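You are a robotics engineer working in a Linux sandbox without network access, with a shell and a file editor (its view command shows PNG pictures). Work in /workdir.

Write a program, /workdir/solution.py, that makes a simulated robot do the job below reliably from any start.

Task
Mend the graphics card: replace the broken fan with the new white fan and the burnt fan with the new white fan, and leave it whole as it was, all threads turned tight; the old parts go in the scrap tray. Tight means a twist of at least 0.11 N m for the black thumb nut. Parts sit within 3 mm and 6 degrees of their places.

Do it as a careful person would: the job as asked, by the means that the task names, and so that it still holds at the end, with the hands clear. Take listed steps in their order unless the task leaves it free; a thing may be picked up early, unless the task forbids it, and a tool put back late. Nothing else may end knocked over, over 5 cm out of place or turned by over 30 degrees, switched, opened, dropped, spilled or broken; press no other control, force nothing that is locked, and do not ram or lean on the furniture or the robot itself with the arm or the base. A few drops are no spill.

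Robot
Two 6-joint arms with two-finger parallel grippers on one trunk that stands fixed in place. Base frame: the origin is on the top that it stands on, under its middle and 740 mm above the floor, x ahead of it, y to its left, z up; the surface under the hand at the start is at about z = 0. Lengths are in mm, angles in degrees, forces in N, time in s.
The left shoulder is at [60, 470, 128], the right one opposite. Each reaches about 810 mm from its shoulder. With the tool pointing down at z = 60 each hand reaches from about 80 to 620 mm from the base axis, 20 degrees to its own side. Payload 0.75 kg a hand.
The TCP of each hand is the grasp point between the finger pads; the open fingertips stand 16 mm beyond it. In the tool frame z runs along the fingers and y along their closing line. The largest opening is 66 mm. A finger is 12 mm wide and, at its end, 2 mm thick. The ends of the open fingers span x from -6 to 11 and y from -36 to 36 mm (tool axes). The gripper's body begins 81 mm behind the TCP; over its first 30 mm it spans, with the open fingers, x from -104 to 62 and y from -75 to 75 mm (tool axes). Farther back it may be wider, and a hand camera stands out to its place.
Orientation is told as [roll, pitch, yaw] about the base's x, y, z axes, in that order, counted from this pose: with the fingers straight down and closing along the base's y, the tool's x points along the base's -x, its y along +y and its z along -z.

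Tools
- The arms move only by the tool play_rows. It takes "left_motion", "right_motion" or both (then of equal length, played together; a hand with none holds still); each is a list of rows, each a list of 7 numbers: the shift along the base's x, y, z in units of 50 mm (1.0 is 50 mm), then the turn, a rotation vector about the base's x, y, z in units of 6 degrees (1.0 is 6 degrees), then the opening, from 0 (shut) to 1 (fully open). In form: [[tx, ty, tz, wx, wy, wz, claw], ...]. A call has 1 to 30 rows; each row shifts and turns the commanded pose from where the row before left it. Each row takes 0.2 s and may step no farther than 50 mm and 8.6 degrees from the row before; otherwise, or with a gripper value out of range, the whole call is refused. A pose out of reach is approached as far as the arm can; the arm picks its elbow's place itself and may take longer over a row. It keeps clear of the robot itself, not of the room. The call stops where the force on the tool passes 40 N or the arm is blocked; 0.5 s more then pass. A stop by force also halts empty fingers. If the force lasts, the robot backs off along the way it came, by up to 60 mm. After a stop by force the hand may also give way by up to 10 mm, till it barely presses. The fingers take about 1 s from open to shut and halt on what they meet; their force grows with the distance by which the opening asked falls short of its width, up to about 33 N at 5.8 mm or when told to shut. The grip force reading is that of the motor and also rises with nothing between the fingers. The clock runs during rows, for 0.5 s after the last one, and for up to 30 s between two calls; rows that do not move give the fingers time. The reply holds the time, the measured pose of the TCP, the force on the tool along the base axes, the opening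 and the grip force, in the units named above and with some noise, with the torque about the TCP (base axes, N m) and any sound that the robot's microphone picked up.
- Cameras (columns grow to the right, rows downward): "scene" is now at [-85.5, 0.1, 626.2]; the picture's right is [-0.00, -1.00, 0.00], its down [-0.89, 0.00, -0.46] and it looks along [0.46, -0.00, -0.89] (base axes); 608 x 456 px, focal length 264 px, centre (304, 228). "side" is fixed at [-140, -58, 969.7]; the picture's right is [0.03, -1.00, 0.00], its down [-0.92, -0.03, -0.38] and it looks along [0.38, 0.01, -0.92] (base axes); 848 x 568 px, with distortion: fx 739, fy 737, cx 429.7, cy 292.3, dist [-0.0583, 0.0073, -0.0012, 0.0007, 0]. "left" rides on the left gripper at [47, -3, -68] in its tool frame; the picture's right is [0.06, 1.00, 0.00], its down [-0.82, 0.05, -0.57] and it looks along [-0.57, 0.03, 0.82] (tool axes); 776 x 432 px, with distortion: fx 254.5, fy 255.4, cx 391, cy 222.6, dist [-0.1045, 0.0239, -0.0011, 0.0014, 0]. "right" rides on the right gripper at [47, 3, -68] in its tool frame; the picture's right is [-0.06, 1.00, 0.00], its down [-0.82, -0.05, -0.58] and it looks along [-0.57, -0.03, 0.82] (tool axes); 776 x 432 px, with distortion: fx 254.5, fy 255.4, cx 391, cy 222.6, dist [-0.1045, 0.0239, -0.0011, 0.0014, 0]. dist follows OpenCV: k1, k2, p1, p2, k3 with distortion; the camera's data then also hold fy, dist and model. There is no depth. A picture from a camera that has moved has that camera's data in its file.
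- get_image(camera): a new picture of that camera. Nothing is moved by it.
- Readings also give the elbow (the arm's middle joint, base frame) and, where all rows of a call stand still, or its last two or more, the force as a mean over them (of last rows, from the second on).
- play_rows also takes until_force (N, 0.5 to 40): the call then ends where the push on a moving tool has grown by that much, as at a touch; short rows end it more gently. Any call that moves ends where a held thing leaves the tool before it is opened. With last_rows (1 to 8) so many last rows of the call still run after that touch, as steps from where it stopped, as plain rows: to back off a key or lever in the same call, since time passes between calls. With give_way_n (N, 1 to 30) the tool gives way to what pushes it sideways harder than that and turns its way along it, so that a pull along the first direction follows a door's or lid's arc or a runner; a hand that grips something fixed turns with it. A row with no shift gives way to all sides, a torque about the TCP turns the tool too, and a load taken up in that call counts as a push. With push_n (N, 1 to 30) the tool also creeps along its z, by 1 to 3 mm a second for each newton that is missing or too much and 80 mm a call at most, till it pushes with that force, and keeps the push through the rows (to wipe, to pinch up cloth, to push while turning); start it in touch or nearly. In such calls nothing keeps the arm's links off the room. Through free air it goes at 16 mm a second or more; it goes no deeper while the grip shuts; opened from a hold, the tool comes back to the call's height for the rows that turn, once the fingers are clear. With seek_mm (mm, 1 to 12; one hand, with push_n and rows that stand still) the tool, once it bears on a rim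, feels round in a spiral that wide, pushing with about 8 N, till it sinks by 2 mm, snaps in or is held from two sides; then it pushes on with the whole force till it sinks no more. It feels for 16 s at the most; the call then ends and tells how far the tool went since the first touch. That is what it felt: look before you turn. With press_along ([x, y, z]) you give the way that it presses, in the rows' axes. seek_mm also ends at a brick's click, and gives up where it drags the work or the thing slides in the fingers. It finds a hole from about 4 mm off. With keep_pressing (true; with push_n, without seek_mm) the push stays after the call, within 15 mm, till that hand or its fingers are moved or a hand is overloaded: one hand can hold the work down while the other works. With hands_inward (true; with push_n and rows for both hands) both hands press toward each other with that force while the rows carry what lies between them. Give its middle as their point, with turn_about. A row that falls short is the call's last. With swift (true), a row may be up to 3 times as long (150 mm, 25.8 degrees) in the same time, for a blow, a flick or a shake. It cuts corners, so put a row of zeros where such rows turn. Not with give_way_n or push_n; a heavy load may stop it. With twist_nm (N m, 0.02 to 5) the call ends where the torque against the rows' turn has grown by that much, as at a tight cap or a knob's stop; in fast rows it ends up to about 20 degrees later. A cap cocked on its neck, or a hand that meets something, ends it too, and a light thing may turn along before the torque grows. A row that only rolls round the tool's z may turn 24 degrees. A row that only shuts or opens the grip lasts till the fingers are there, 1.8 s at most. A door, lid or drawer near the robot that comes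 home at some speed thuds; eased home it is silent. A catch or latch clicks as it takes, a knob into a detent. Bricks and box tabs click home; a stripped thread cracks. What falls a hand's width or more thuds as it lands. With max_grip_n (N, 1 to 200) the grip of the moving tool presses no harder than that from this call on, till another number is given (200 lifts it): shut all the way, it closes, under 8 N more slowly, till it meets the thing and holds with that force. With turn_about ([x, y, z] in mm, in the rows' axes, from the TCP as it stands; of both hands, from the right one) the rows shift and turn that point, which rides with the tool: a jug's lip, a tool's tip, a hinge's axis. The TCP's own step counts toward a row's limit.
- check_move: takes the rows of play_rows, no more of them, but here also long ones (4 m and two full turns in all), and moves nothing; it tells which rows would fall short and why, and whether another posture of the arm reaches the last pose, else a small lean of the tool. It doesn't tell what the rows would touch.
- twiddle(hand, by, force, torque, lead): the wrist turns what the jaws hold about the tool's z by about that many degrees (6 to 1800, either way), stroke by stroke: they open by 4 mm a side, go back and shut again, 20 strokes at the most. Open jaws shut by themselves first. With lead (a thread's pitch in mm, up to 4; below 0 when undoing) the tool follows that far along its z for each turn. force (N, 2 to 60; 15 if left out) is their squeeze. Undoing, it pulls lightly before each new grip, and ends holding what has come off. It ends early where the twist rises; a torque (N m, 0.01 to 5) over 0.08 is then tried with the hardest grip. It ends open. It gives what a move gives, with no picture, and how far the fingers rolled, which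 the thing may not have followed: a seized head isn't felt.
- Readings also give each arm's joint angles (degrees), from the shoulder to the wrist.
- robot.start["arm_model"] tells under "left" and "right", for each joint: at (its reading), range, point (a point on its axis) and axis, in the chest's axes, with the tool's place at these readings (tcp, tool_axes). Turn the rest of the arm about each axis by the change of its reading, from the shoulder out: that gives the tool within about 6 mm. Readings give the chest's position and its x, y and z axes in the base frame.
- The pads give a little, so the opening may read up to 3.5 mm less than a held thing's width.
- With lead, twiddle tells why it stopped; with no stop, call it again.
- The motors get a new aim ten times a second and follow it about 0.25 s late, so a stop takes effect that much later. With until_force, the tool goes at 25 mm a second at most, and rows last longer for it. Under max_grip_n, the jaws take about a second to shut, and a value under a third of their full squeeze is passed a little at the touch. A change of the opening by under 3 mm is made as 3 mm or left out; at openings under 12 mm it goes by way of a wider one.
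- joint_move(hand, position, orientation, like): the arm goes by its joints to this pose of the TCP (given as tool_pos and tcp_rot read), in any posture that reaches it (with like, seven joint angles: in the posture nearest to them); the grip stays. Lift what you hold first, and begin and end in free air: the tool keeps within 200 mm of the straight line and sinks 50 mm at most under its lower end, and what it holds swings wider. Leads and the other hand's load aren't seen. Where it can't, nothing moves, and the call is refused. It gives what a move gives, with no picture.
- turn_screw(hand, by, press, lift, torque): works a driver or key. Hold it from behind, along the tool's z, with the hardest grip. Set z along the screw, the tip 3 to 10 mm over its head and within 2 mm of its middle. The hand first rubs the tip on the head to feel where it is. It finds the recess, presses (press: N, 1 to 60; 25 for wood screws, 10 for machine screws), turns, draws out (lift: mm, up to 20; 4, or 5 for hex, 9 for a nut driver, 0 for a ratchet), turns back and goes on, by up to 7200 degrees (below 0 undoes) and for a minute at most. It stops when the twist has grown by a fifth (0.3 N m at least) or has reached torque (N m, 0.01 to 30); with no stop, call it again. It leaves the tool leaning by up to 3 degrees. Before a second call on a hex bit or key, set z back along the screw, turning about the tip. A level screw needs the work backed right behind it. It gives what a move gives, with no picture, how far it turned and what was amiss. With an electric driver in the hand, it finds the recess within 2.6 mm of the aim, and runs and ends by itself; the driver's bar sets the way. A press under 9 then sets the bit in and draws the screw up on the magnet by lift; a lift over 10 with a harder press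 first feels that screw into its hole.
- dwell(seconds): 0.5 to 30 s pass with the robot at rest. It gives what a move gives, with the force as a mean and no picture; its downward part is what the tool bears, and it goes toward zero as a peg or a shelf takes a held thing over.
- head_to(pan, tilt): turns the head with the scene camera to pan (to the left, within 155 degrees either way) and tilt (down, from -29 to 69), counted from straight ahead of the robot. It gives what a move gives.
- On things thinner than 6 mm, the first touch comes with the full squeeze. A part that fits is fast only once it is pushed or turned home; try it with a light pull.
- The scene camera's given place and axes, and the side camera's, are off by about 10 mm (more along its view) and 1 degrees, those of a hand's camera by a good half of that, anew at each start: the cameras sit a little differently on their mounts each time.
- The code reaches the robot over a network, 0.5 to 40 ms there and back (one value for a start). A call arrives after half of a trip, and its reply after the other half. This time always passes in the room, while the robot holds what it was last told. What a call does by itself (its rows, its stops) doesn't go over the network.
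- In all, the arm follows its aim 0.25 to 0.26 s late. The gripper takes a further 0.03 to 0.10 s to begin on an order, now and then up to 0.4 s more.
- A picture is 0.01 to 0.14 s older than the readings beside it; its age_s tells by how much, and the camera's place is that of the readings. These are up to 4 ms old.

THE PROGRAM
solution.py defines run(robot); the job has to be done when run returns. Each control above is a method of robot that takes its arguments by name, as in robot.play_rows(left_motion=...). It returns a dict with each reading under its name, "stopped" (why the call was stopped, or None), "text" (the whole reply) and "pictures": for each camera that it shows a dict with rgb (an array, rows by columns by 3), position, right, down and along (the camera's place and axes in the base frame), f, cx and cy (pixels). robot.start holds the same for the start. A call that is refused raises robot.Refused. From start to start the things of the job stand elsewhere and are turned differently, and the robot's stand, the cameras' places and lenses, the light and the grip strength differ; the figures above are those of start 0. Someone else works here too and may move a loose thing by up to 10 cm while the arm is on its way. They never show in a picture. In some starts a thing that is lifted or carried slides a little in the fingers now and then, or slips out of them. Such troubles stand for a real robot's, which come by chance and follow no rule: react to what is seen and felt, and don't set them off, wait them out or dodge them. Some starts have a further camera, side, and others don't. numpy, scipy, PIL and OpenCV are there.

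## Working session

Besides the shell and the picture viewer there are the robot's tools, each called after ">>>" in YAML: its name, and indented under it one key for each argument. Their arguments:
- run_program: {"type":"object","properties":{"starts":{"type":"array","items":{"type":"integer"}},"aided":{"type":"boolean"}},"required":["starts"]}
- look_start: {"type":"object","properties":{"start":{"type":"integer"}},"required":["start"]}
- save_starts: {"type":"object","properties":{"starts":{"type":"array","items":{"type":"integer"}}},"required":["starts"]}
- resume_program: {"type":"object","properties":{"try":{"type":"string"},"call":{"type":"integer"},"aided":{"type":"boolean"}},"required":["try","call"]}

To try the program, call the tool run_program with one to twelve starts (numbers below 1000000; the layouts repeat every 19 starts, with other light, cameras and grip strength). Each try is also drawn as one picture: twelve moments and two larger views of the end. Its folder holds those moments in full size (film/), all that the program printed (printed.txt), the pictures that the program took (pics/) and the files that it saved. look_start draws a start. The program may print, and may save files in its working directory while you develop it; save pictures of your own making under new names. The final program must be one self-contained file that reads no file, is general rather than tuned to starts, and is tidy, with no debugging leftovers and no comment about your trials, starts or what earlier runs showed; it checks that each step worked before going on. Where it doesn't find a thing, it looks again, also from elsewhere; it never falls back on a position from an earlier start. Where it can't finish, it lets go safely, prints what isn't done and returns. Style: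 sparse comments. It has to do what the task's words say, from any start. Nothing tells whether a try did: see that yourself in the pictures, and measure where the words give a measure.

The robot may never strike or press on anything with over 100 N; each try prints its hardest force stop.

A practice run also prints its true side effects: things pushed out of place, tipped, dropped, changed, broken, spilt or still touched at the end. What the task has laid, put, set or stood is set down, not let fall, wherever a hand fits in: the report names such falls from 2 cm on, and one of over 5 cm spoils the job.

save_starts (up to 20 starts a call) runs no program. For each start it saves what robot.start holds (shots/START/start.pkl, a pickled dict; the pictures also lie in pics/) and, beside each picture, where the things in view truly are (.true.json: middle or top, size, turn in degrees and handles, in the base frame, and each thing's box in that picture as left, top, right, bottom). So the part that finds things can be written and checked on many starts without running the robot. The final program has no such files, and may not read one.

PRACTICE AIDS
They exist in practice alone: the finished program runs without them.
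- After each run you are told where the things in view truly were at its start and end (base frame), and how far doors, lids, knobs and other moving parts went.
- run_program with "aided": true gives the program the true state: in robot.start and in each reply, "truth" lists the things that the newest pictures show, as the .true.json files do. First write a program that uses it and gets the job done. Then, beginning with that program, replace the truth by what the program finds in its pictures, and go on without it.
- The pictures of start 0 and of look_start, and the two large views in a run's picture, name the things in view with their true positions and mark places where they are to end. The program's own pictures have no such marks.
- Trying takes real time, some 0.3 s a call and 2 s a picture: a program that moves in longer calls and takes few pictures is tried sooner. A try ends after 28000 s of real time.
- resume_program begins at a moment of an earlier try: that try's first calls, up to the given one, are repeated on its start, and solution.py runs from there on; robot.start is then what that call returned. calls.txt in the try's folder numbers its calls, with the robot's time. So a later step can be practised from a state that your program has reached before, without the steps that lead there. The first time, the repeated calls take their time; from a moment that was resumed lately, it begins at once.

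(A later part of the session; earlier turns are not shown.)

```bash
cd /workdir && cat src/e_job.py | sed -n '1,330p'
```

```text
# ---------------------------------------------------------------- the job

class Job:
    def __init__(self, robot):
        self.robot = robot
        self.arms = [Arm(robot, 'left'), Arm(robot, 'right')]
        self.card, self.tray = Card(), Tray('scrap tray')
        self.old, self.new, self.spots, self.taken = {}, {}, {}, []
        self.card_from_head, self.clear, self.free_end, self.failures = None, None, 1, 0

    # Moving about

    def park(self, arm):
        arm.travel(arm.rest)
        arm.busy = False

    def use(self, arm):
        for other in self.arms:
            if other.busy and other is not arm:
                self.park(other)
            other.busy = other is arm
        return arm

    def other(self, arm):
        return self.arms[arm is self.arms[0]]

    def nearest(self, T):
        return min(self.arms, key=lambda arm: np.linalg.norm(T[:3, 3] - arm.shoulder))

    def home_of(self, part):
        return level(self.card.T) @ part.home

    def place_of(self, thing):
        return self.home_of(thing) if thing.seated else thing.T if slant(thing.T) > 5 else level(thing.T)

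    def near_end(self, arm):
        return -np.sign(arm.outward(self.card.T) @ self.card.T[:3, 0])

    # Finding things

    def overview(self, turn=0):
        """A picture of the bench from the head, which looks from elsewhere at each turn."""
        self.use(None)
        if turn % 4 == 3 and 'side' in self.robot.start['pictures']:
            return View(self.robot.get_image(camera='side')['pictures']['side'])
        self.robot.head_to(pan=(0, 20, -20, 0)[turn % 4], tilt=(63, 60, 60, 68)[turn % 4])
        picture = self.robot.get_image(camera='scene')['pictures']['scene']
        dev_picture(None, picture)  #dev
        return View(picture)

    def others(self, thing):
        return [other for other in (self.tray, *self.card.parts) if other is not thing and (other.seated or other.T is not None)]

    def lookalikes(self, thing):
        """Where things are known to be that could be taken for this one."""
        if thing is self.card:
            return []
        kinds = (Tray, Shroud) if isinstance(thing, (Tray, Shroud)) else type(thing)
        return [self.place_of(other) for other in self.others(thing) if isinstance(other, kinds)]

    def candidates(self, thing, view, camera, centre, span):
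        """Places that look like the thing from afar, the likeliest first."""
        step = max(1.5, min(4, thing.size[1] / 10))
        found = match(view, inv(camera) @ centre, thing.far, span, thing.turns(50), step)
        dev('   candidates', thing.name, [(round(float(s), 2), (centre @ D)[:2, 3].round().tolist()) for s, D in found[:5]])  #dev
        found = [(score - apart(D, np.eye(4)) / 1500, centre @ D) for score, D in found if score > thing.likeness]
        return [T for _, T in sorted(found, key=lambda item: -item[0])
                if -120 < T[0, 3] < 420 and not printed(view, inv(camera) @ T)
                and all(apart(T, other) > 1.6 * thing.size[1] for other in self.lookalikes(thing))]

    def guesses(self, arm, thing, known):
        """Places to try for a thing: where it was, what the raised hand and the head make out, then all round."""
        yield known
        centre, turn = level(known), self.failures
        self.use(arm).travel(down([*centre[:2, 3], 250], arm.bearing(centre) + 15 * turn * arm.clockwise))
        yield from self.candidates(thing, arm.picture(), arm.at() @ arm.mount, centre, 130)[:1]
        view = self.overview(turn)
        yield from self.candidates(thing, view, view.T, centre, 130 + 70 * (turn + 1) * thing.fallen)[:2 + turn // 2]
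        for k in range(1, 10 if thing.fallen else 3):
            T = spiral(k + turn / 8, 55 if thing.fallen else 12) @ centre
            if np.hypot(*T[:2, 3]) > 130 and T[0, 3] < max(centre[0, 3], self.card.T[0, 3]) + 50:
                yield T

    def sight(self, arm, thing, stand, opening=None, close=False):
        """Takes the hand to a stand, given in the thing's frame, till it sees the thing from there."""
        def unclaimed(T):
            if isinstance(thing, Nut):
                over_card = box(*apply(inv(self.card.T), T[:3, 3])[:2], 110, 30) < 0
                return over_card == (T[2, 3] > 35) and all(apart(T, other) > 16 for other in self.lookalikes(thing))
            return all(apart(T, other) > 25 or T[2, 3] > other[2, 3] + 9 for other in self.lookalikes(thing))

        def viewpoint():
            T = level(thing.T) @ stand
            return T if close else flat(*-.5 * max(0, arm.stretch(T) - REACH) * arm.outward(T)) @ T

        known = thing.T
        try:
            for thing.T in [known] if close else self.guesses(arm, thing, known):
                for _ in range(3):
                    self.use(arm).travel(viewpoint(), opening)
                    if not arm.look(thing, 12 if close else 40, unclaimed):
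                        break
                    if apart(arm.at(), viewpoint()) < 15:
                        known = thing.T
                        return
                arm.subject = None
            raise Trouble(f'the {thing.name} is not to be seen')
        finally:
            thing.T = known

    def sight_card(self, arm, x, z=135.):
        """Looks at the card along its length, with the place x in the clear part of the picture."""
        yaw, arm.offsets = arm.handy_yaw(self.card.T, 180), arm.card_offsets
        self.sight(arm, self.card, flat(x, 0, 0, yaw) @ down([12, 0, z]), None if arm.held else 1)
        arm.card_offsets = arm.offsets

    def sight_home(self, arm, part):
        for share, z in ((.2, 150), (.72, 115)):
            self.sight_card(arm, share * part.home[0, 3], z)

    def sight_tray(self, arm):
        self.sight(arm, self.tray, down([0, 0, 150], arm.handy_yaw(self.tray.T, 180)), 1)

    # Getting ready

    def wake(self, arm):
        if arm.q[2] < 25:
            arm.unwind()
        else:
            arm.sync()
        self.park(arm)
        for yaw in (30, -30, 60):
            if arm.calibrate():
                return
            arm.roll(yaw)
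        raise Trouble('the fingers are not to be seen')

    def survey(self):
        for turn in range(4):
            view = self.overview(turn)
            for thing in (self.card, self.tray):
                thing.T = next(iter(self.candidates(thing, view, view.T, flat(200, 0, 0, -90), 560)), None)
                if thing.T is None:
                    break
            else:
                self.card_from_head = self.card.T
                return
        raise Trouble('the card and the scrap tray are not to be seen')

    def study_card(self):
        """Views from several places tell each arm's joint offsets; the hubs' colours tell the bad fans."""
        hubs = dict.fromkeys(self.card.fans, 0)
        for arm in sorted(self.arms, key=lambda arm: arm is self.nearest(self.home_of(self.card.nuts[0]))):
            for x, z in ((20, 200), (-30, 135), (90, 135), (50, 130)):
                self.sight_card(arm, x * self.near_end(arm), z)
            for fan in hubs:
                hubs[fan] += hub_colour(arm.view, arm.seen(self.home_of(fan)))
        burnt = min(hubs, key=lambda fan: hubs[fan].sum())
        broken = min(set(hubs) - {burnt}, key=lambda fan: blueness(hubs[fan]))
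        dev('   hubs', list(hubs.values()), broken.home[0, 3], burnt.home[0, 3])  #dev
        self.old, self.free_end = {'broken': broken, 'burnt': burnt}, np.sign((broken.home - burnt.home)[0, 3])
        for kind, fan in self.old.items():
            fan.name, fan.scrap = f'{kind} fan', True
            self.new[kind] = Fan('new fan', fan.home, seated=False)
        self.card.fans += self.new.values()

    def room_for(self, part):
        """How far each point of the bench is from other things and from the places kept for them."""
        points, clear = np.stack([*BENCH, 0 * BENCH[0]], -1), self.clear.copy()
        for thing, T in self.taken + [(other, self.place_of(other)) for other in self.others(part)]:
            clear &= box(*np.moveaxis(apply(inv(level(T)), points)[..., :2], -1, 0), *thing.size[:2]) > 0
        return 4 * ndimage.distance_transform_edt(np.pad(clear, 1))[1:-1, 1:-1]

    def spot_for(self, part, arm):
        """A clear place on the bench within the arm's easy reach, kept for the part."""
        if (part, arm) in self.spots:
            return self.spots[part, arm]
        (x, y), source, room = BENCH, self.place_of(part), self.room_for(part)
        reach = x - arm.shoulder[0] + 1j * (y - arm.shoulder[1])
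        awkward = np.max([0 * x, 220 - abs(reach), abs(reach) - 470, 150 - np.hypot(x, y), x - self.card.T[0, 3]], 0)
        cost = awkward + np.hypot(x - source[0, 3], y - source[1, 3]) / 25
        options = []
        for yaw in range(-90, 90, 10):
            along = rot([0, 0, yaw])[:2, 0] * (part.size[0] - part.size[1]) / 4
            margin = np.min([ndimage.shift(room, s * along, order=1) for s in np.linspace(-1, 1, 7)], 0) - part.size[1]
            merit = np.minimum(margin, 45) - 200 * (margin < 14) - cost - abs(wrap(yaw - np.angle(reach, True), 180)) / 30
            i = np.unravel_index(merit.argmax(), merit.shape)
            options.append((merit[i], margin[i], flat(x[i], y[i], 0, yaw)))
        _, margin, spot = max(options, key=lambda option: option[0])
        dev('   spot', part.name, arm.hand, round(margin), spot[:2, 3], round(heading(spot)))  #dev
        if margin < 14:
            raise Trouble(f'there is no room for the {part.name}')
        self.taken.append((part, spot))
        return self.spots.setdefault((part, arm), spot)

    def arm_for(self, part):
        """The arm nearer to a part's home; in a close case, the one that had the part before."""
        part.arm = min(self.arms, key=lambda arm: arm.stretch(self.home_of(part) @ down([0, 0, 0])) - 30 * (arm is part.arm))
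        return part.arm

    def make_room(self):
        view = self.overview(self.failures)
        rgb, seen = view.read(inv(view.T) @ flat(*(self.card_from_head - self.card.T)[:2, 3]), *BENCH, 0)
        blue = blueness(cv2.GaussianBlur(rgb, (0, 0), .7))
        self.clear, self.spots, self.taken = seen & (blue > .4 * np.percentile(blue, 70)), {}, [(self.card, self.card.T)]
        for part in (self.card.shroud, *self.card.nuts):
            self.spot_for(part, self.arm_for(part))

    # Picking up and setting down

    def turned_for(self, arm, part, grip, target):
        """The like turn of the target at which the fingers close across it, with the wrist least twisted."""
        yaw = round(heading(grip) / part.like_turn) * part.like_turn
        return target @ flat(0, 0, 0, arm.handy_yaw(target, 180 if part.period else 1) - yaw)

    def blocked(self, part, tool):
        """How many points of the open hand would run into something else."""
        half = min(33, (part.width + part.room) / 2)
        hand = np.array([[x, side * y, z] for side in (-1, 1) for xs, y, z in (
            ((-5, 3, 11), half + 3, TIP), ((-5, 11), half - 4, TIP), ((-12, 15), half + 14, -15), ((-20, 18), half + 24, -36),
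            ((-104, -20, 62), 75, -81), ((-104, 62), 25, -81)) for x in xs])
        points, body = apply(tool, hand), hand[:, 2] < -80

        def inside(T, half_x, half_y, top):
            x, y, z = apply(inv(T), points).T
            return (box(x, y, half_x, half_y) < 0) & (z < top)

        hit = (points[:, 2] < -1) | body & inside(self.card.T, 112, 32, STUD_TOP + 5)
        for size in ((145, 60, 10), (135, 27, 26), (110, 32, SEAT_Z)):
            hit |= inside(self.card.T, *size)
        for other in self.others(part):
            hollow = inside(self.tray.T, 76, 46, 28) & (other is self.tray)
            hit |= inside(self.place_of(other), *other.size) & ~hollow
        return hit.sum()

    def hindrance(self, part, tool):
        failed = sum(apart(tool, T) < 10 and abs(wrap(heading(tool) - heading(T), 180)) < 20 for T in part.failed_grips)
        return 100 * self.blocked(part, tool) + 120 * failed

    def plan(self, part, source, target, arms, same_way=False):
        """The cost, the arm and the grip that best suit both the part's place and its target."""
        options = []
        places = itertools.product(part.shifts, (0, 3)) if part.fallen else [(0, 0)]
        for arm, yaw, (shift, rise) in itertools.product(arms, range(0, 360, part.like_turn), places):
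            goal = self.turned_for(arm, part, part.grip(yaw), target)
            for pitch in range(-39, 40, 3):
                grip = part.grip(yaw, pitch, shift, rise)
                twisted = abs(wrap(heading(source @ grip) - arm.bearing(source)))
                cost = (abs(pitch) + slant(source @ grip)) / 2 + twisted / 10 + 20 * max(0, twisted - 168)
                cost += 5 * sum(max(0, arm.stretch(up(T @ grip, 12)) - REACH) for T in (source, goal))
                cost += abs(shift) / 3 + 5 * rise + 50 * (same_way and not np.allclose(goal, target))
                options.append((cost, arm, grip, goal))
        best = np.inf, None, None
        for cost, arm, grip, goal in sorted(options, key=lambda option: option[0]):
            if cost < best[0] and (cost := cost + self.hindrance(part, source @ grip)) < best[0]:
                cost += arm.strain(source @ grip) + arm.strain(goal @ grip)
                best = min(best, (cost, arm, grip), key=lambda option: option[0])
        dev('   plan', round(best[0]), best[1].hand, 'yaw', round(heading(best[2])), 'pitch', round(slant(best[2])), best[2][:2, 3].round())  #dev
        return best

    def come_over(self, arm, part):
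        if part.seated:
            return self.sight_card(arm, np.clip(part.home[0, 3], -72, 72) if self.card.covered else 0)
        yaw = arm.handy_yaw(part.T, part.period or 1)
        self.sight(arm, part, flat(0, 0, 0, yaw) @ down([10, 0, 115 + 20 * part.fallen]), 1)
        if part in self.card.nuts and apart(part.T, self.home_of(part)) < 5:
            part.seated, part.fallen = True, False
            raise Trouble('the thumb nut is on its stud')
        if part in self.new.values() and not part.fallen:
            turns = [part.T @ flat(0, 0, 0, angle) for angle in (0, 90, 180, -90)]
            part.T, arm.subject = min(turns, key=lambda T: abs(blade_phase(arm.view, arm.seen(T)))), None

    def enclose(self, arm, part, place, grip):
        """Brings the open fingers round a part, along its own vertical."""
        hover, goal = part.size[2] - part.grip_z + 6, place @ grip
        if slant(place):
            arm.settle(place @ up(grip, hover), side=1, height=2)
            arm.move(goal, step=4)
        else:
            arm.settle(arm.above(goal, hover), side=1, height=2)
            if arm.sink(hover) < .6:
                raise Trouble(f'the fingers meet something beside the {part.name}')
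        arm.settle(goal)

    def take(self, arm, part, grip):
        stand, opening = up(grip, part.size[2] - part.grip_z + 18), min(1, (part.width + part.room) / 66)
        if part.seated:
            self.sight(arm, self.card, part.home @ stand, opening, close=True)
            part.T = self.home_of(part)
        else:
            part.failed_grips.append(self.place_of(part) @ grip)
            self.sight(arm, part, inv(level(part.T)) @ self.place_of(part) @ stand, opening, close=True)
        self.enclose(arm, part, self.place_of(part), grip)
        arm.grasp(part, grip)
        if not arm.lift(20):
            arm.release(part.room)
            part.lose(part.T)
            raise Trouble(f'the {part.name} is stuck')

    def holder(self, part):
        return next((self.use(arm) for arm in self.arms if arm.held is part), None)

    def draw_clear(self, arm, shroud):
        """Shut fingers in one of its holes draw the shroud to where it can be gripped."""
        place, options = self.place_of(shroud), []
        for x, y in ((0, 30), (0, -30), (60, 0), (-60, 0), (50, 25), (50, -25), (-50, 25), (-50, -25)):
            goal = level(shroud.T) @ flat(x, y, -shroud.T[2, 3])
            outline = apply(inv(self.card.T) @ goal, [[x, y, 0] for x in range(-108, 109, 27) for y in (-27, 27)])
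            overlap = np.maximum(0, -box(*outline.T[:2], *self.card.size[:2])).sum()
            options.append((self.plan(shroud, goal, goal, [arm])[0] + 3 * overlap + np.hypot(x, y) / 10, goal))
        goal = min(options, key=lambda option: option[0])[1]
        way = (goal - place)[:3, 3] * [1, 1, 0]
        pull = flat(*way * (1 + 17 / np.linalg.norm(way)))
        hooks = [flat(*apply(place, [x, 0, 2]), heading(place) + yaw) @ shroud.grip(0) for x in SEATS for yaw in (0, 180)]
        hook = min(hooks, key=lambda T: 3 * (arm.cramp(T) + arm.cramp(pull @ T)) + max(0, arm.stretch(T) - REACH)
                   + apart(T, place) / 4 + abs(wrap(heading(T) - arm.bearing(T))) / 10)
        dev('   draw', way, diff(inv(place) @ hook))  #dev
        arm.travel(up(hook, 25), opening=0)
        arm.settle(hook, side=3, height=1.5, tilt=3, yaw=5)
        arm.move(up(pull @ hook, -hook[2, 3] + TIP + 4), step=8)
        shroud.lose(goal)
        arm.subject = None
        arm.lift(30)

    def turn_over(self, giver):
        """The hands meet level above the bench, where the other one takes the part by its top."""
        part, taker = giver.held, self.other(giver)
        side, had = np.sign(giver.shoulder[1]), inv(giver.hold)
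        yaw = round(heading(had) / part.like_turn) * part.like_turn
        giver.travel(giver.beside_middle())
```

```bash
cd /workdir && sed -n '330,800p' src/e_job.py
```

```text
        giver.travel(giver.beside_middle())
        giver.inspect()
        giver.swing(down(MEETING, -90 * side, -90) @ inv(part.grip(yaw)) @ inv(giver.hold))
        part.T, part.overturned = giver.carried() @ twist([0, 0, part.size[2], 180, 0, 0]), False
        crossed = part is not self.card.shroud
        facing_it = down(MEETING, 90 * side, -90) @ flat(0, 0, 0, 90 * side * crossed)
        along = had[0, 3] - np.copysign(35, had[0, 3])
        grip = min((flat(along * (not crossed), 0) @ part.grip(yaw) for yaw in range(0, 360, part.like_turn)),
                   key=lambda grip: np.linalg.norm(diff(part.T @ grip, facing_it)[3:]))
        taker.busy, taker.subject = True, None
        try:
            taker.travel(taker.beside_middle(), opening=min(1, (part.width + part.room) / 66))
            for back in (60, 30):
                taker.swing(part.T @ up(grip, back))
                if not taker.look(part, 0 if back > 30 else 12):
                    raise Trouble(f'the other hand does not see the {part.name}')
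                if part.overturned:
                    return giver
            self.enclose(taker, part, part.T, grip)
            taker.grasp(part, grip)
        finally:
            if not taker.held:
                part.overturned = not part.overturned
                self.use(giver)
        giver.held = None
        giver.grip(1)
        return self.use(taker)

    def tipping_place(self, arm, nut):
        """A clear place over which the hand can lean both ways."""
        def tools(T):
            return [T @ nut.grip(0, pitch) @ flat(0, 0, -back) for pitch in nut.leans for back in (0, 45)]

        (x, y), room, options = BENCH[:, ::6, ::6], self.room_for(nut)[::6, ::6], []
        usable = (room > 20) & (np.hypot(x, y) > 155) & (abs(np.hypot(x - arm.shoulder[0], y - arm.shoulder[1]) - 380) < 180)
        for (x, y, room), yaw in itertools.product(np.c_[x[usable], y[usable], room[usable]], (-115, -90, -65, 65, 90, 115)):
            T = flat(x, y, 0, arm.bearing(flat(x, y)) + yaw)
            beyond = [max(arm.stretch(tool) - REACH, apply(tool, [0, 0, -HAND])[0] - self.card.T[0, 3]) for tool in tools(T)]
            cost = apart(T, nut.T) / 10 - min(room, 60) + 5 * max(0, *beyond, self.arm_for(nut).stretch(T @ nut.grip(0)) - REACH)
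            options.append((cost + sum(100 * self.blocked(nut, tool) + 3 * arm.cramp(tool) for tool in tools(T)), T))
        if not options:
            raise Trouble('there is no room for the thumb nut')
        options = sorted(options, key=lambda option: option[0])[:60]
        dev('   tipping', len(options), [(round(c), round(sum(map(arm.strain, tools(T)[::2]))), T[:2, 3].tolist(), round(heading(T))) for c, T in options[:3]])  #dev
        return min(options, key=lambda option: option[0] + sum(map(arm.strain, tools(option[1])[::2])))[1]

    def examine(self, arm, nut, place):
        """From above it shows whether the nut lies or stands, and from the side on which end."""
        for pitch, faces in ((20, nut.faces), (-30, (0, 1))):
            nut.lose(nut.T)
            arm.travel(up(place @ nut.grip(0, pitch) @ flat(0, 0, -55), 10), opening=1)
            arm.subject = None
            if not arm.look(nut, 0, may_lie=faces):
                raise Trouble('the thumb nut is not to be seen')
            if nut.lying:
                break

    def stand_up(self, arm, nut):
        """Tips a fallen nut onto its neck, a quarter turn at a time."""
        place = self.tipping_place(arm, nut)
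        T = place @ flat(0, 0, 0, arm.handy_yaw(place @ inv(arm.hold), 180 if nut.lying else 1))
        arm.travel(up(T @ inv(arm.hold), 40))
        for _ in range(5):
            self.lower(arm, T)
            self.examine(arm, nut, place)
            nut.fallen, turn = bool(nut.overturned), wrap(heading(nut.T) - heading(place)) * nut.lying
            if not nut.fallen:
                return
            if abs(wrap(turn, 180)) > 25:
                break
            nut.T, back = flat(*nut.T[:3, 3], heading(place) + turn), int(abs(turn) > 90)
            self.take(arm, nut, nut.grip(180 * back, nut.leans[back]))
            T = level(nut.T) @ twist([0, 0, 10.5, 0, nut.leans[1] - nut.leans[0], 0]) @ flat(0, 0, -9)
            arm.swing(up(T @ inv(arm.hold), 20))
        raise Trouble('the thumb nut does not stand up')

    def recover(self, part):
        """Lays a fallen part on a clear place, the right way up."""
        arm, nut = self.holder(part), isinstance(part, Nut)
        if not arm:
            def best_of(arms):
                return self.plan(part, self.place_of(part), self.home_of(part) if nut else self.place_of(part), arms)

            arm = self.nearest(part.T)
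            self.come_over(arm, part)
            if best_of([arm])[0] > best_of(self.arms)[0] + 15:
                arm = self.other(arm)
                self.come_over(arm, part)
            if best_of([arm])[0] > 100 and part is self.card.shroud:
                self.draw_clear(arm, part)
                self.come_over(arm, part)
            self.take(arm, part, self.plan(part, self.place_of(part), self.spot_for(part, arm), [arm])[2])
        if nut and part.fallen:
            return self.stand_up(arm, part)
        self.set_aside(self.turn_over(arm) if part.overturned else arm)

    def fetch(self, part, target, arms, same_way=False, sight_target=None):
        """Picks a part up unless it is held already; returns the arm that holds it.

        A load blocks the hand's camera, so the target is sighted first and the offsets found there are kept.
        """
        if part.fallen and not part.scrap:
            self.recover(part)
        if self.holder(part):
            return self.holder(part)
        _, arm, _ = self.plan(part, self.place_of(part), target, arms)
        if sight_target:
            sight_target(arm)
        offsets = arm.offsets
        self.come_over(arm, part)
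        self.take(arm, part, self.plan(part, self.place_of(part), target, [arm], same_way)[2])
        if sight_target:
            arm.offsets = offsets
        return arm

    def fetch_home(self, part, arms):
        """Returns the arm that holds the part, and the pose to which it has to bring it."""
        arm = self.fetch(part, self.home_of(part), arms, True, lambda arm: self.sight_home(arm, part))
        return arm, self.turned_for(arm, part, inv(arm.hold), self.home_of(part))

    def put(self, arm, target):
        T = self.turned_for(arm, arm.held, inv(arm.hold), target)
        self.use(arm).travel(up(T @ inv(arm.hold), 40))
        arm.inspect()
        self.lower(arm, T)

    def lower(self, arm, T):
        part = arm.held
        arm.move(arm.above(arm.within_reach(T @ inv(arm.hold)), 10), step=12)
        arm.touch_down(25)
        dev('   put', part.name, diff(arm.carried(), T))  #dev
        if arm.carried()[2, 3] > T[2, 3] + 7 + 9 * part.scrap:
            self.spots.pop((part, arm), None)
            raise Trouble(f'something lies under the {part.name}')
        arm.release(part.room - 4)
        part.T = flat(*part.T[:2, 3], T[2, 3], heading(part.T))
        part.fallen = part.overturned and not part.scrap
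        arm.lift(20)

    def set_aside(self, arm):
        self.put(arm, self.spot_for(arm.held, arm))

    def lay_for_new_grip(self, arm, turn):
        """Sets the part down so that the wrist shares the turn between this grip and the next."""
        spot = self.spot_for(arm.held, arm)
        dev('PRINT regrip', round(turn))  #dev
        self.put(arm, flat(*spot[:3, 3], arm.bearing(spot) - .45 * turn))

    def height_over(self, arm, T):
        miss = diff(inv(T) @ arm.carried())
        dev('   over', miss)  #dev
        return miss[2]

    def wiggle_home(self, arm, seat, rim, corner):
        """Lowers a part; where it rests on the rim of its seat it is wiggled, in a widening spiral."""
        k, borne, height = 0, False, rim + 5
        for _ in range(30):
            k += borne
            aside = flat(*corner * (.8 if height < rim + .7 + 1.3 * borne else -1))
            borne = arm.steer(spiral(k, .5) @ seat @ aside @ inv(arm.hold), 2. * borne)
            height = self.height_over(arm, seat)
            if borne and height < 2.2 or height < -3.5 or k > 9:
                break
        arm.inspect()
        return borne and abs(self.height_over(arm, seat)) < min(3.5, .7 * rim)

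    def ease_in(self, arm, seat, rim, tilt=0):
        """With a tilt, one corner goes in first and guides the rest. Further tries aim a little aside."""
        corner = np.sign(arm.outward(seat) @ seat[:3, :2]) * bool(tilt)
        entry = twist([*-corner, rim - 1, -tilt * corner[1], tilt * corner[0], 0])
        arm.travel(up(seat @ entry @ inv(arm.hold), 17))
        arm.inspect()
        for aim in (seat, seat @ flat(*1.2 * corner), spiral(self.failures + 2, .9) @ seat):
            arm.settle(arm.above(aim @ entry @ inv(arm.hold), 5.5), tilt=.6, yaw=.25)
            self.height_over(arm, aim)  #dev
            if self.wiggle_home(arm, aim, rim, corner):
                return
            dev('PRINT on the rim')  #dev
            arm.relax()
            arm.lift(rim + 10)
        raise Trouble(f'the {arm.held.name} does not go into its place')

    # The nuts

    def on_nut(self, arm, nut):
        return down(apply(self.home_of(nut), [0, 0, 12.5 + TIP]), heading(arm.at()))

    def reach_nut(self, arm, nut, angle):
        self.sight_home(arm, nut)
        arm.move(up(self.on_nut(arm, nut), 20), opening=.45)
        arm.roll_to(angle)
        arm.settle(arm.above(self.on_nut(arm, nut), 12), side=1, height=2)
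        arm.sink(12)

    def follow_nut(self, arm, nut):
        """The shut fingers are centred on the nut, which tells where its stud is."""
        across = level(arm.at())[:3, 1]
        miss = (apply(arm.at(), [0, 0, TIP - 3]) - self.home_of(nut)[:3, 3]) @ across
        dev('   follow', round(miss, 2))  #dev
        self.card.T, arm.subject = flat(*.7 * miss * across) @ self.card.T, None

    def pinch_nut(self, arm, nut, angle):
        if not arm.opening:
            self.follow_nut(arm, nut)
            arm.relax()
            arm.grip(.45)
        arm.roll_to(angle)
        arm.settle(self.on_nut(arm, nut))
        arm.grip(0)
        if arm.width < 10:
            nut.lose(self.home_of(nut))
        if abs(arm.width + 1.5 - nut.width) > 2.5:
            raise Trouble('the fingers did not close on the thumb nut')
        self.follow_nut(arm, nut)

    def comes_off(self, arm):
        """Light pulls, for as long as the nut gives; the camera tells that the card stays behind."""
        low, gap = arm.at()[2, 3], arm.height_above(self.card)
        for _ in range(8):
            share = arm.sink(-min(5.5, .8 * arm.give()))
            dev('   pull', round(share, 2), round(arm.give(), 1), round(arm.borne))  #dev
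            if share < .12 or arm.at()[2, 3] > low + 4.5:
                break
        dev('   pulled', round(arm.at()[2, 3] - low, 2), round(arm.height_above(self.card) - gap, 2))  #dev
        if arm.at()[2, 3] > low + 4.5 and arm.height_above(self.card) > gap + 2.2:
            return True
        if arm.at()[2, 3] > low + 1:
            arm.touch_down(12)
        arm.relax()
        return False

    def unscrew(self, arm, nut):
        self.reach_nut(arm, nut, 150)
        for _ in range(14):
            self.pinch_nut(arm, nut, 150)
            hold = inv(arm.at()) @ up(self.home_of(nut), THREAD_Z - NUT_Z - .4)
            if nut.turned > 1200:
                arm.sink(-1)
            arm.roll(-300)
            nut.turned += 300
            if nut.turned > 1900 and self.comes_off(arm):
                arm.held, arm.hold, nut.seated = nut, pose(DOWN, hold[:3, 3] * [1, 0, 1]), False
                nut.T = arm.carried()
                dev('   off after', nut.turned)  #dev
                return arm.lift(15)
        raise Trouble('the thumb nut does not come off')

    def take_off_nut(self, nut):
        arm = self.arm_for(nut)
        if nut.seated:
            self.unscrew(arm, nut)
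        if arm.held or nut.fallen:
            self.recover(nut)

    def start_nut(self, arm, nut):
        """Sets the nut on its stud, feeling for it in a spiral, and gives it its first turn."""
        nut.turned = 0
        self.sight_home(arm, nut)
        start = flat(*apply(self.home_of(nut), [0, 0, THREAD_Z - NUT_Z]), heading(arm.carried()))
        arm.move(up(start @ inv(arm.hold), 14))
        arm.inspect()
        aim, askew, heights = flat(*arm.at()[:2, 0]) @ start, slant(arm.hold) > 5, []
        for k in range(0 if askew else 12):
            arm.settle(arm.above(spiral(k, .7 + .1 * (self.failures % 3)) @ aim @ inv(arm.hold), 6.5), side=.5, yaw=2)
            self.height_over(arm, start)  #dev
            arm.touch_down(14)
            heights.append(self.height_over(arm, start))
            if heights[-1] < max(3.3, max(heights) - 3):
                miss = (arm.carried() - start)[:2, 3]
                arm.roll_to(160)
                if not self.comes_off(arm):
                    self.card.T = flat(*.6 * miss) @ self.card.T
                    arm.held, nut.seated, nut.turned = None, True, 150
                    return
            arm.lift(8)
        self.set_aside(arm)
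        raise Trouble('the thumb nut ' + ('sat askew in the fingers' if askew else 'does not take the thread'))

    def tighten(self, arm, nut):
        """Whole strokes at first, then short steps with the twist read after each; the wrist's friction is taken off."""
        twists, firm = [], 0
        for _ in range(12):
            self.pinch_nut(arm, nut, -150)
            stroke, extra = 0, .1 * firm
            while stroke < 285:
                by = 300 if nut.turned < 1400 else 4 if extra > .08 else 10 if nut.turned > 2000 else 20
                arm.roll(by)
                stroke, nut.turned = stroke + by, nut.turned + by
                twists.append(arm.torque)
                extra = arm.torque - min(np.median(twists), .14)
                firm = firm + 1 if extra > .12 else 0
                if extra > .07: dev('   twist', nut.turned, round(extra, 2), round(np.median(twists), 2))  #dev
                if firm > 4 or firm > 1 and extra > .2:
                    return
        raise Trouble('the thumb nut does not get tight')

    def put_on_nut(self, nut):
        arm = self.arm_for(nut)
        if nut.seated:
            self.reach_nut(arm, nut, -150)
        else:
            nut.fallen |= self.failures == 4
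            self.start_nut(self.fetch(nut, self.home_of(nut), [arm]), nut)
        self.tighten(arm, nut)
        arm.relax()
        arm.grip(.45)
        arm.lift(20)

    # The shroud

    def take_off_shroud(self):
        shroud = self.card.shroud
        arm = self.arm_for(shroud)
        if shroud.seated:
            self.fetch(shroud, self.spot_for(shroud, arm), [arm])
        if arm.held or shroud.fallen:
            self.recover(shroud)

    def put_on_shroud(self):
        shroud = self.card.shroud
        arm, seat = self.fetch_home(shroud, self.arms)
        self.ease_in(arm, seat, rim=13)
        arm.release(8)
        shroud.seated = True
        arm.lift(20)

    # The fans

    def in_tray(self, fan):
        x, y, z = apply(inv(self.tray.T), fan.T[:3, 3])
        dev('   in tray', round(x, 1), round(y, 1))  #dev
        return box(x, y, 60, 30) < 0 and z < 20

    def wedged(self, fan):
        """Whether a fallen fan lies in the tray with no room for the fingers."""
        arm = self.nearest(fan.T)
        self.come_over(arm, fan)
        cost = self.plan(fan, self.place_of(fan), self.place_of(fan), [arm])[0]
        return self.in_tray(fan) and (cost > (15 if fan.fell_from < 50 else 100) or self.failures > 4)

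    def bring_low(self, arm, target):
        """As soon as it is clear of the card, the held fan goes on just above the tray's rim."""
        goal = up(self.turned_for(arm, arm.held, inv(arm.hold), target), 40)
        back, entry = (arm.carried() - goal)[:2, 3], goal
        for T in (flat(*s * back) @ goal for s in np.linspace(0, 1, 40)):
            if box(*apply(inv(self.card.T), T[:3, 3])[:2], 110, 32) < 55 or apart(T, goal) > 160:
                break
            entry = T
        arm.travel(entry @ inv(arm.hold))
        arm.inspect()
        arm.move(arm.within_reach(goal @ inv(arm.hold)))

    def scrap_fan(self, kind):
        fan, slot = self.old[kind], flat(38 * self.free_end, 0, 4)
        if self.holder(fan) or not fan.fallen or not self.wedged(fan):
            arm = self.fetch(fan, level(self.tray.T) @ slot, self.arms, sight_target=self.sight_tray)
            self.bring_low(arm, level(self.tray.T) @ slot)
            self.put(arm, level(self.tray.T) @ slot)
        self.sight_tray(next(arm for arm in self.arms if arm.busy))
        if not self.in_tray(fan):
            fan.lose(fan.T)
            raise Trouble(f'the {fan.name} is not in the scrap tray')
        self.free_end = -np.sign(apply(inv(self.tray.T), fan.T[:3, 3])[0])

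    def find_spare(self, fan):
        """Of the spares, the one that lies farthest from the card."""
        left = sum(not spare.handled for spare in self.new.values())
        for turn in range(4):
            view = self.overview(self.failures + turn)
            found = self.candidates(fan, view, view.T, flat(220, 0, 4, -90), 600)
            found = [T for T in found if box(*apply(inv(self.card.T), T[:3, 3])[:2], *self.card.size[:2]) > 15]
            if found:
                return max(found[:left], key=lambda T: apart(T, self.card.T))
        raise Trouble('no new fan is to be seen')

    def check_fan(self, arm, fan):
        x = fan.home[0, 3]
        self.sight_card(arm, x if x * self.near_end(arm) > 0 else x / 3, 125)
        fan.T = seat = self.home_of(fan)
        seen = arm.look(fan, 12)
        miss = diff(inv(seat) @ fan.T)
        dev('   fan miss', seen, miss)  #dev
        if not seen or np.hypot(*miss[:2]) > 2 or miss[2] > 2.5 or np.linalg.norm(miss[3:]) > 3:
            raise Trouble('the new fan does not lie in its seat')
        fan.home = fan.home @ twist(np.clip(miss, -.5, .5) * [1, 1, 0, 0, 0, 1])

    def fit_fan(self, kind):
        fan = self.new[kind]
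        if not fan.handled:
            fan.T = self.find_spare(fan)
        arm, seat = self.fetch_home(fan, self.arms)
        turned = wrap(heading(seat) - heading(self.card.T))
        if abs(turned) > 45 and self.failures < 3:
            self.lay_for_new_grip(arm, turned)
            arm, seat = self.fetch_home(fan, [arm])
        self.ease_in(arm, seat, rim=4, tilt=2)
        arm.release(12)
        fan.fallen = True
        arm.lift(20)
        self.check_fan(arm, fan)
        fan.seated, fan.fallen = True, False

    # The whole job

    def back_off(self, arm, regrip):
        if not arm.held and arm.opening < .1:
            arm.grip(min(1, (arm.width + 14) / 66))
        rise = max(TRAVEL_Z - arm.at()[2, 3], 5)
        arm.move(arm.within_reach(flat(20 * (arm.cramp(arm.at()) > 0), 0, rise) @ arm.at()), step=10)
        if arm.q[4] < 0 and slant(arm.at()) < 55:
            arm.move(arm.within_reach(up(arm.at(), 220 - arm.at()[2, 3])))
            arm.unwind()
        if not arm.in_step:
            arm.sync()
        if arm.held and regrip:
            self.set_aside(arm)

    def attempt(self, step, *args):
        """Tries a step till it works; after every other failure a held part is set down for a new grip."""
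        troubles = Trouble, self.robot.Refused, np.linalg.LinAlgError
        for self.failures in range(8):
            try:
                dev('STEP', step.__name__, *[getattr(a, 'name', a) for a in args if not isinstance(a, Arm)], 't', max(a.r['time_s'] for a in self.arms))  #dev
                dev_state(self, step.__name__, args)  #dev
                step(*args)
                return True
            except troubles as trouble:
                print(f'{step.__name__}: {trouble}')
            for arm in self.arms:
                with contextlib.suppress(*troubles):
                    if arm.busy:
                        self.back_off(arm, regrip=self.failures % 2 == 1)
        return False

    def leave(self):
        for arm in self.arms:
            if arm.held:
                self.set_aside(arm)
        self.use(None)

    def steps(self):
        nuts = list(zip(('first', 'second'), self.card.nuts))
        yield from ((f'get the {arm.hand} arm ready', self.wake, arm) for arm in self.arms)
        yield 'find the card and the scrap tray', self.survey
        yield 'find the bad fans', self.study_card
        yield 'find room for the parts', self.make_room
        yield from ((f'take off the {which} thumb nut', self.take_off_nut, nut) for which, nut in nuts)
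        yield 'take off the shroud', self.take_off_shroud
        for kind in ('broken', 'burnt'):
            yield f'put the {kind} fan in the scrap tray', self.scrap_fan, kind
            yield f'fit a new fan for the {kind} one', self.fit_fan, kind
        yield 'put the shroud back', self.put_on_shroud
        yield from ((f'screw the {which} thumb nut tight', self.put_on_nut, nut) for which, nut in nuts)

    def mend(self):
        steps = list(self.steps())
        steps = dev_skip(self, steps)  #dev
        while steps and self.attempt(*steps[0][1:]):
            steps.pop(0)
        self.attempt(self.leave)
        print('Not done: ' + '; '.join(step[0] for step in steps) if steps else 'The graphics card is mended.')


def run(robot):
    Job(robot).mend()
```

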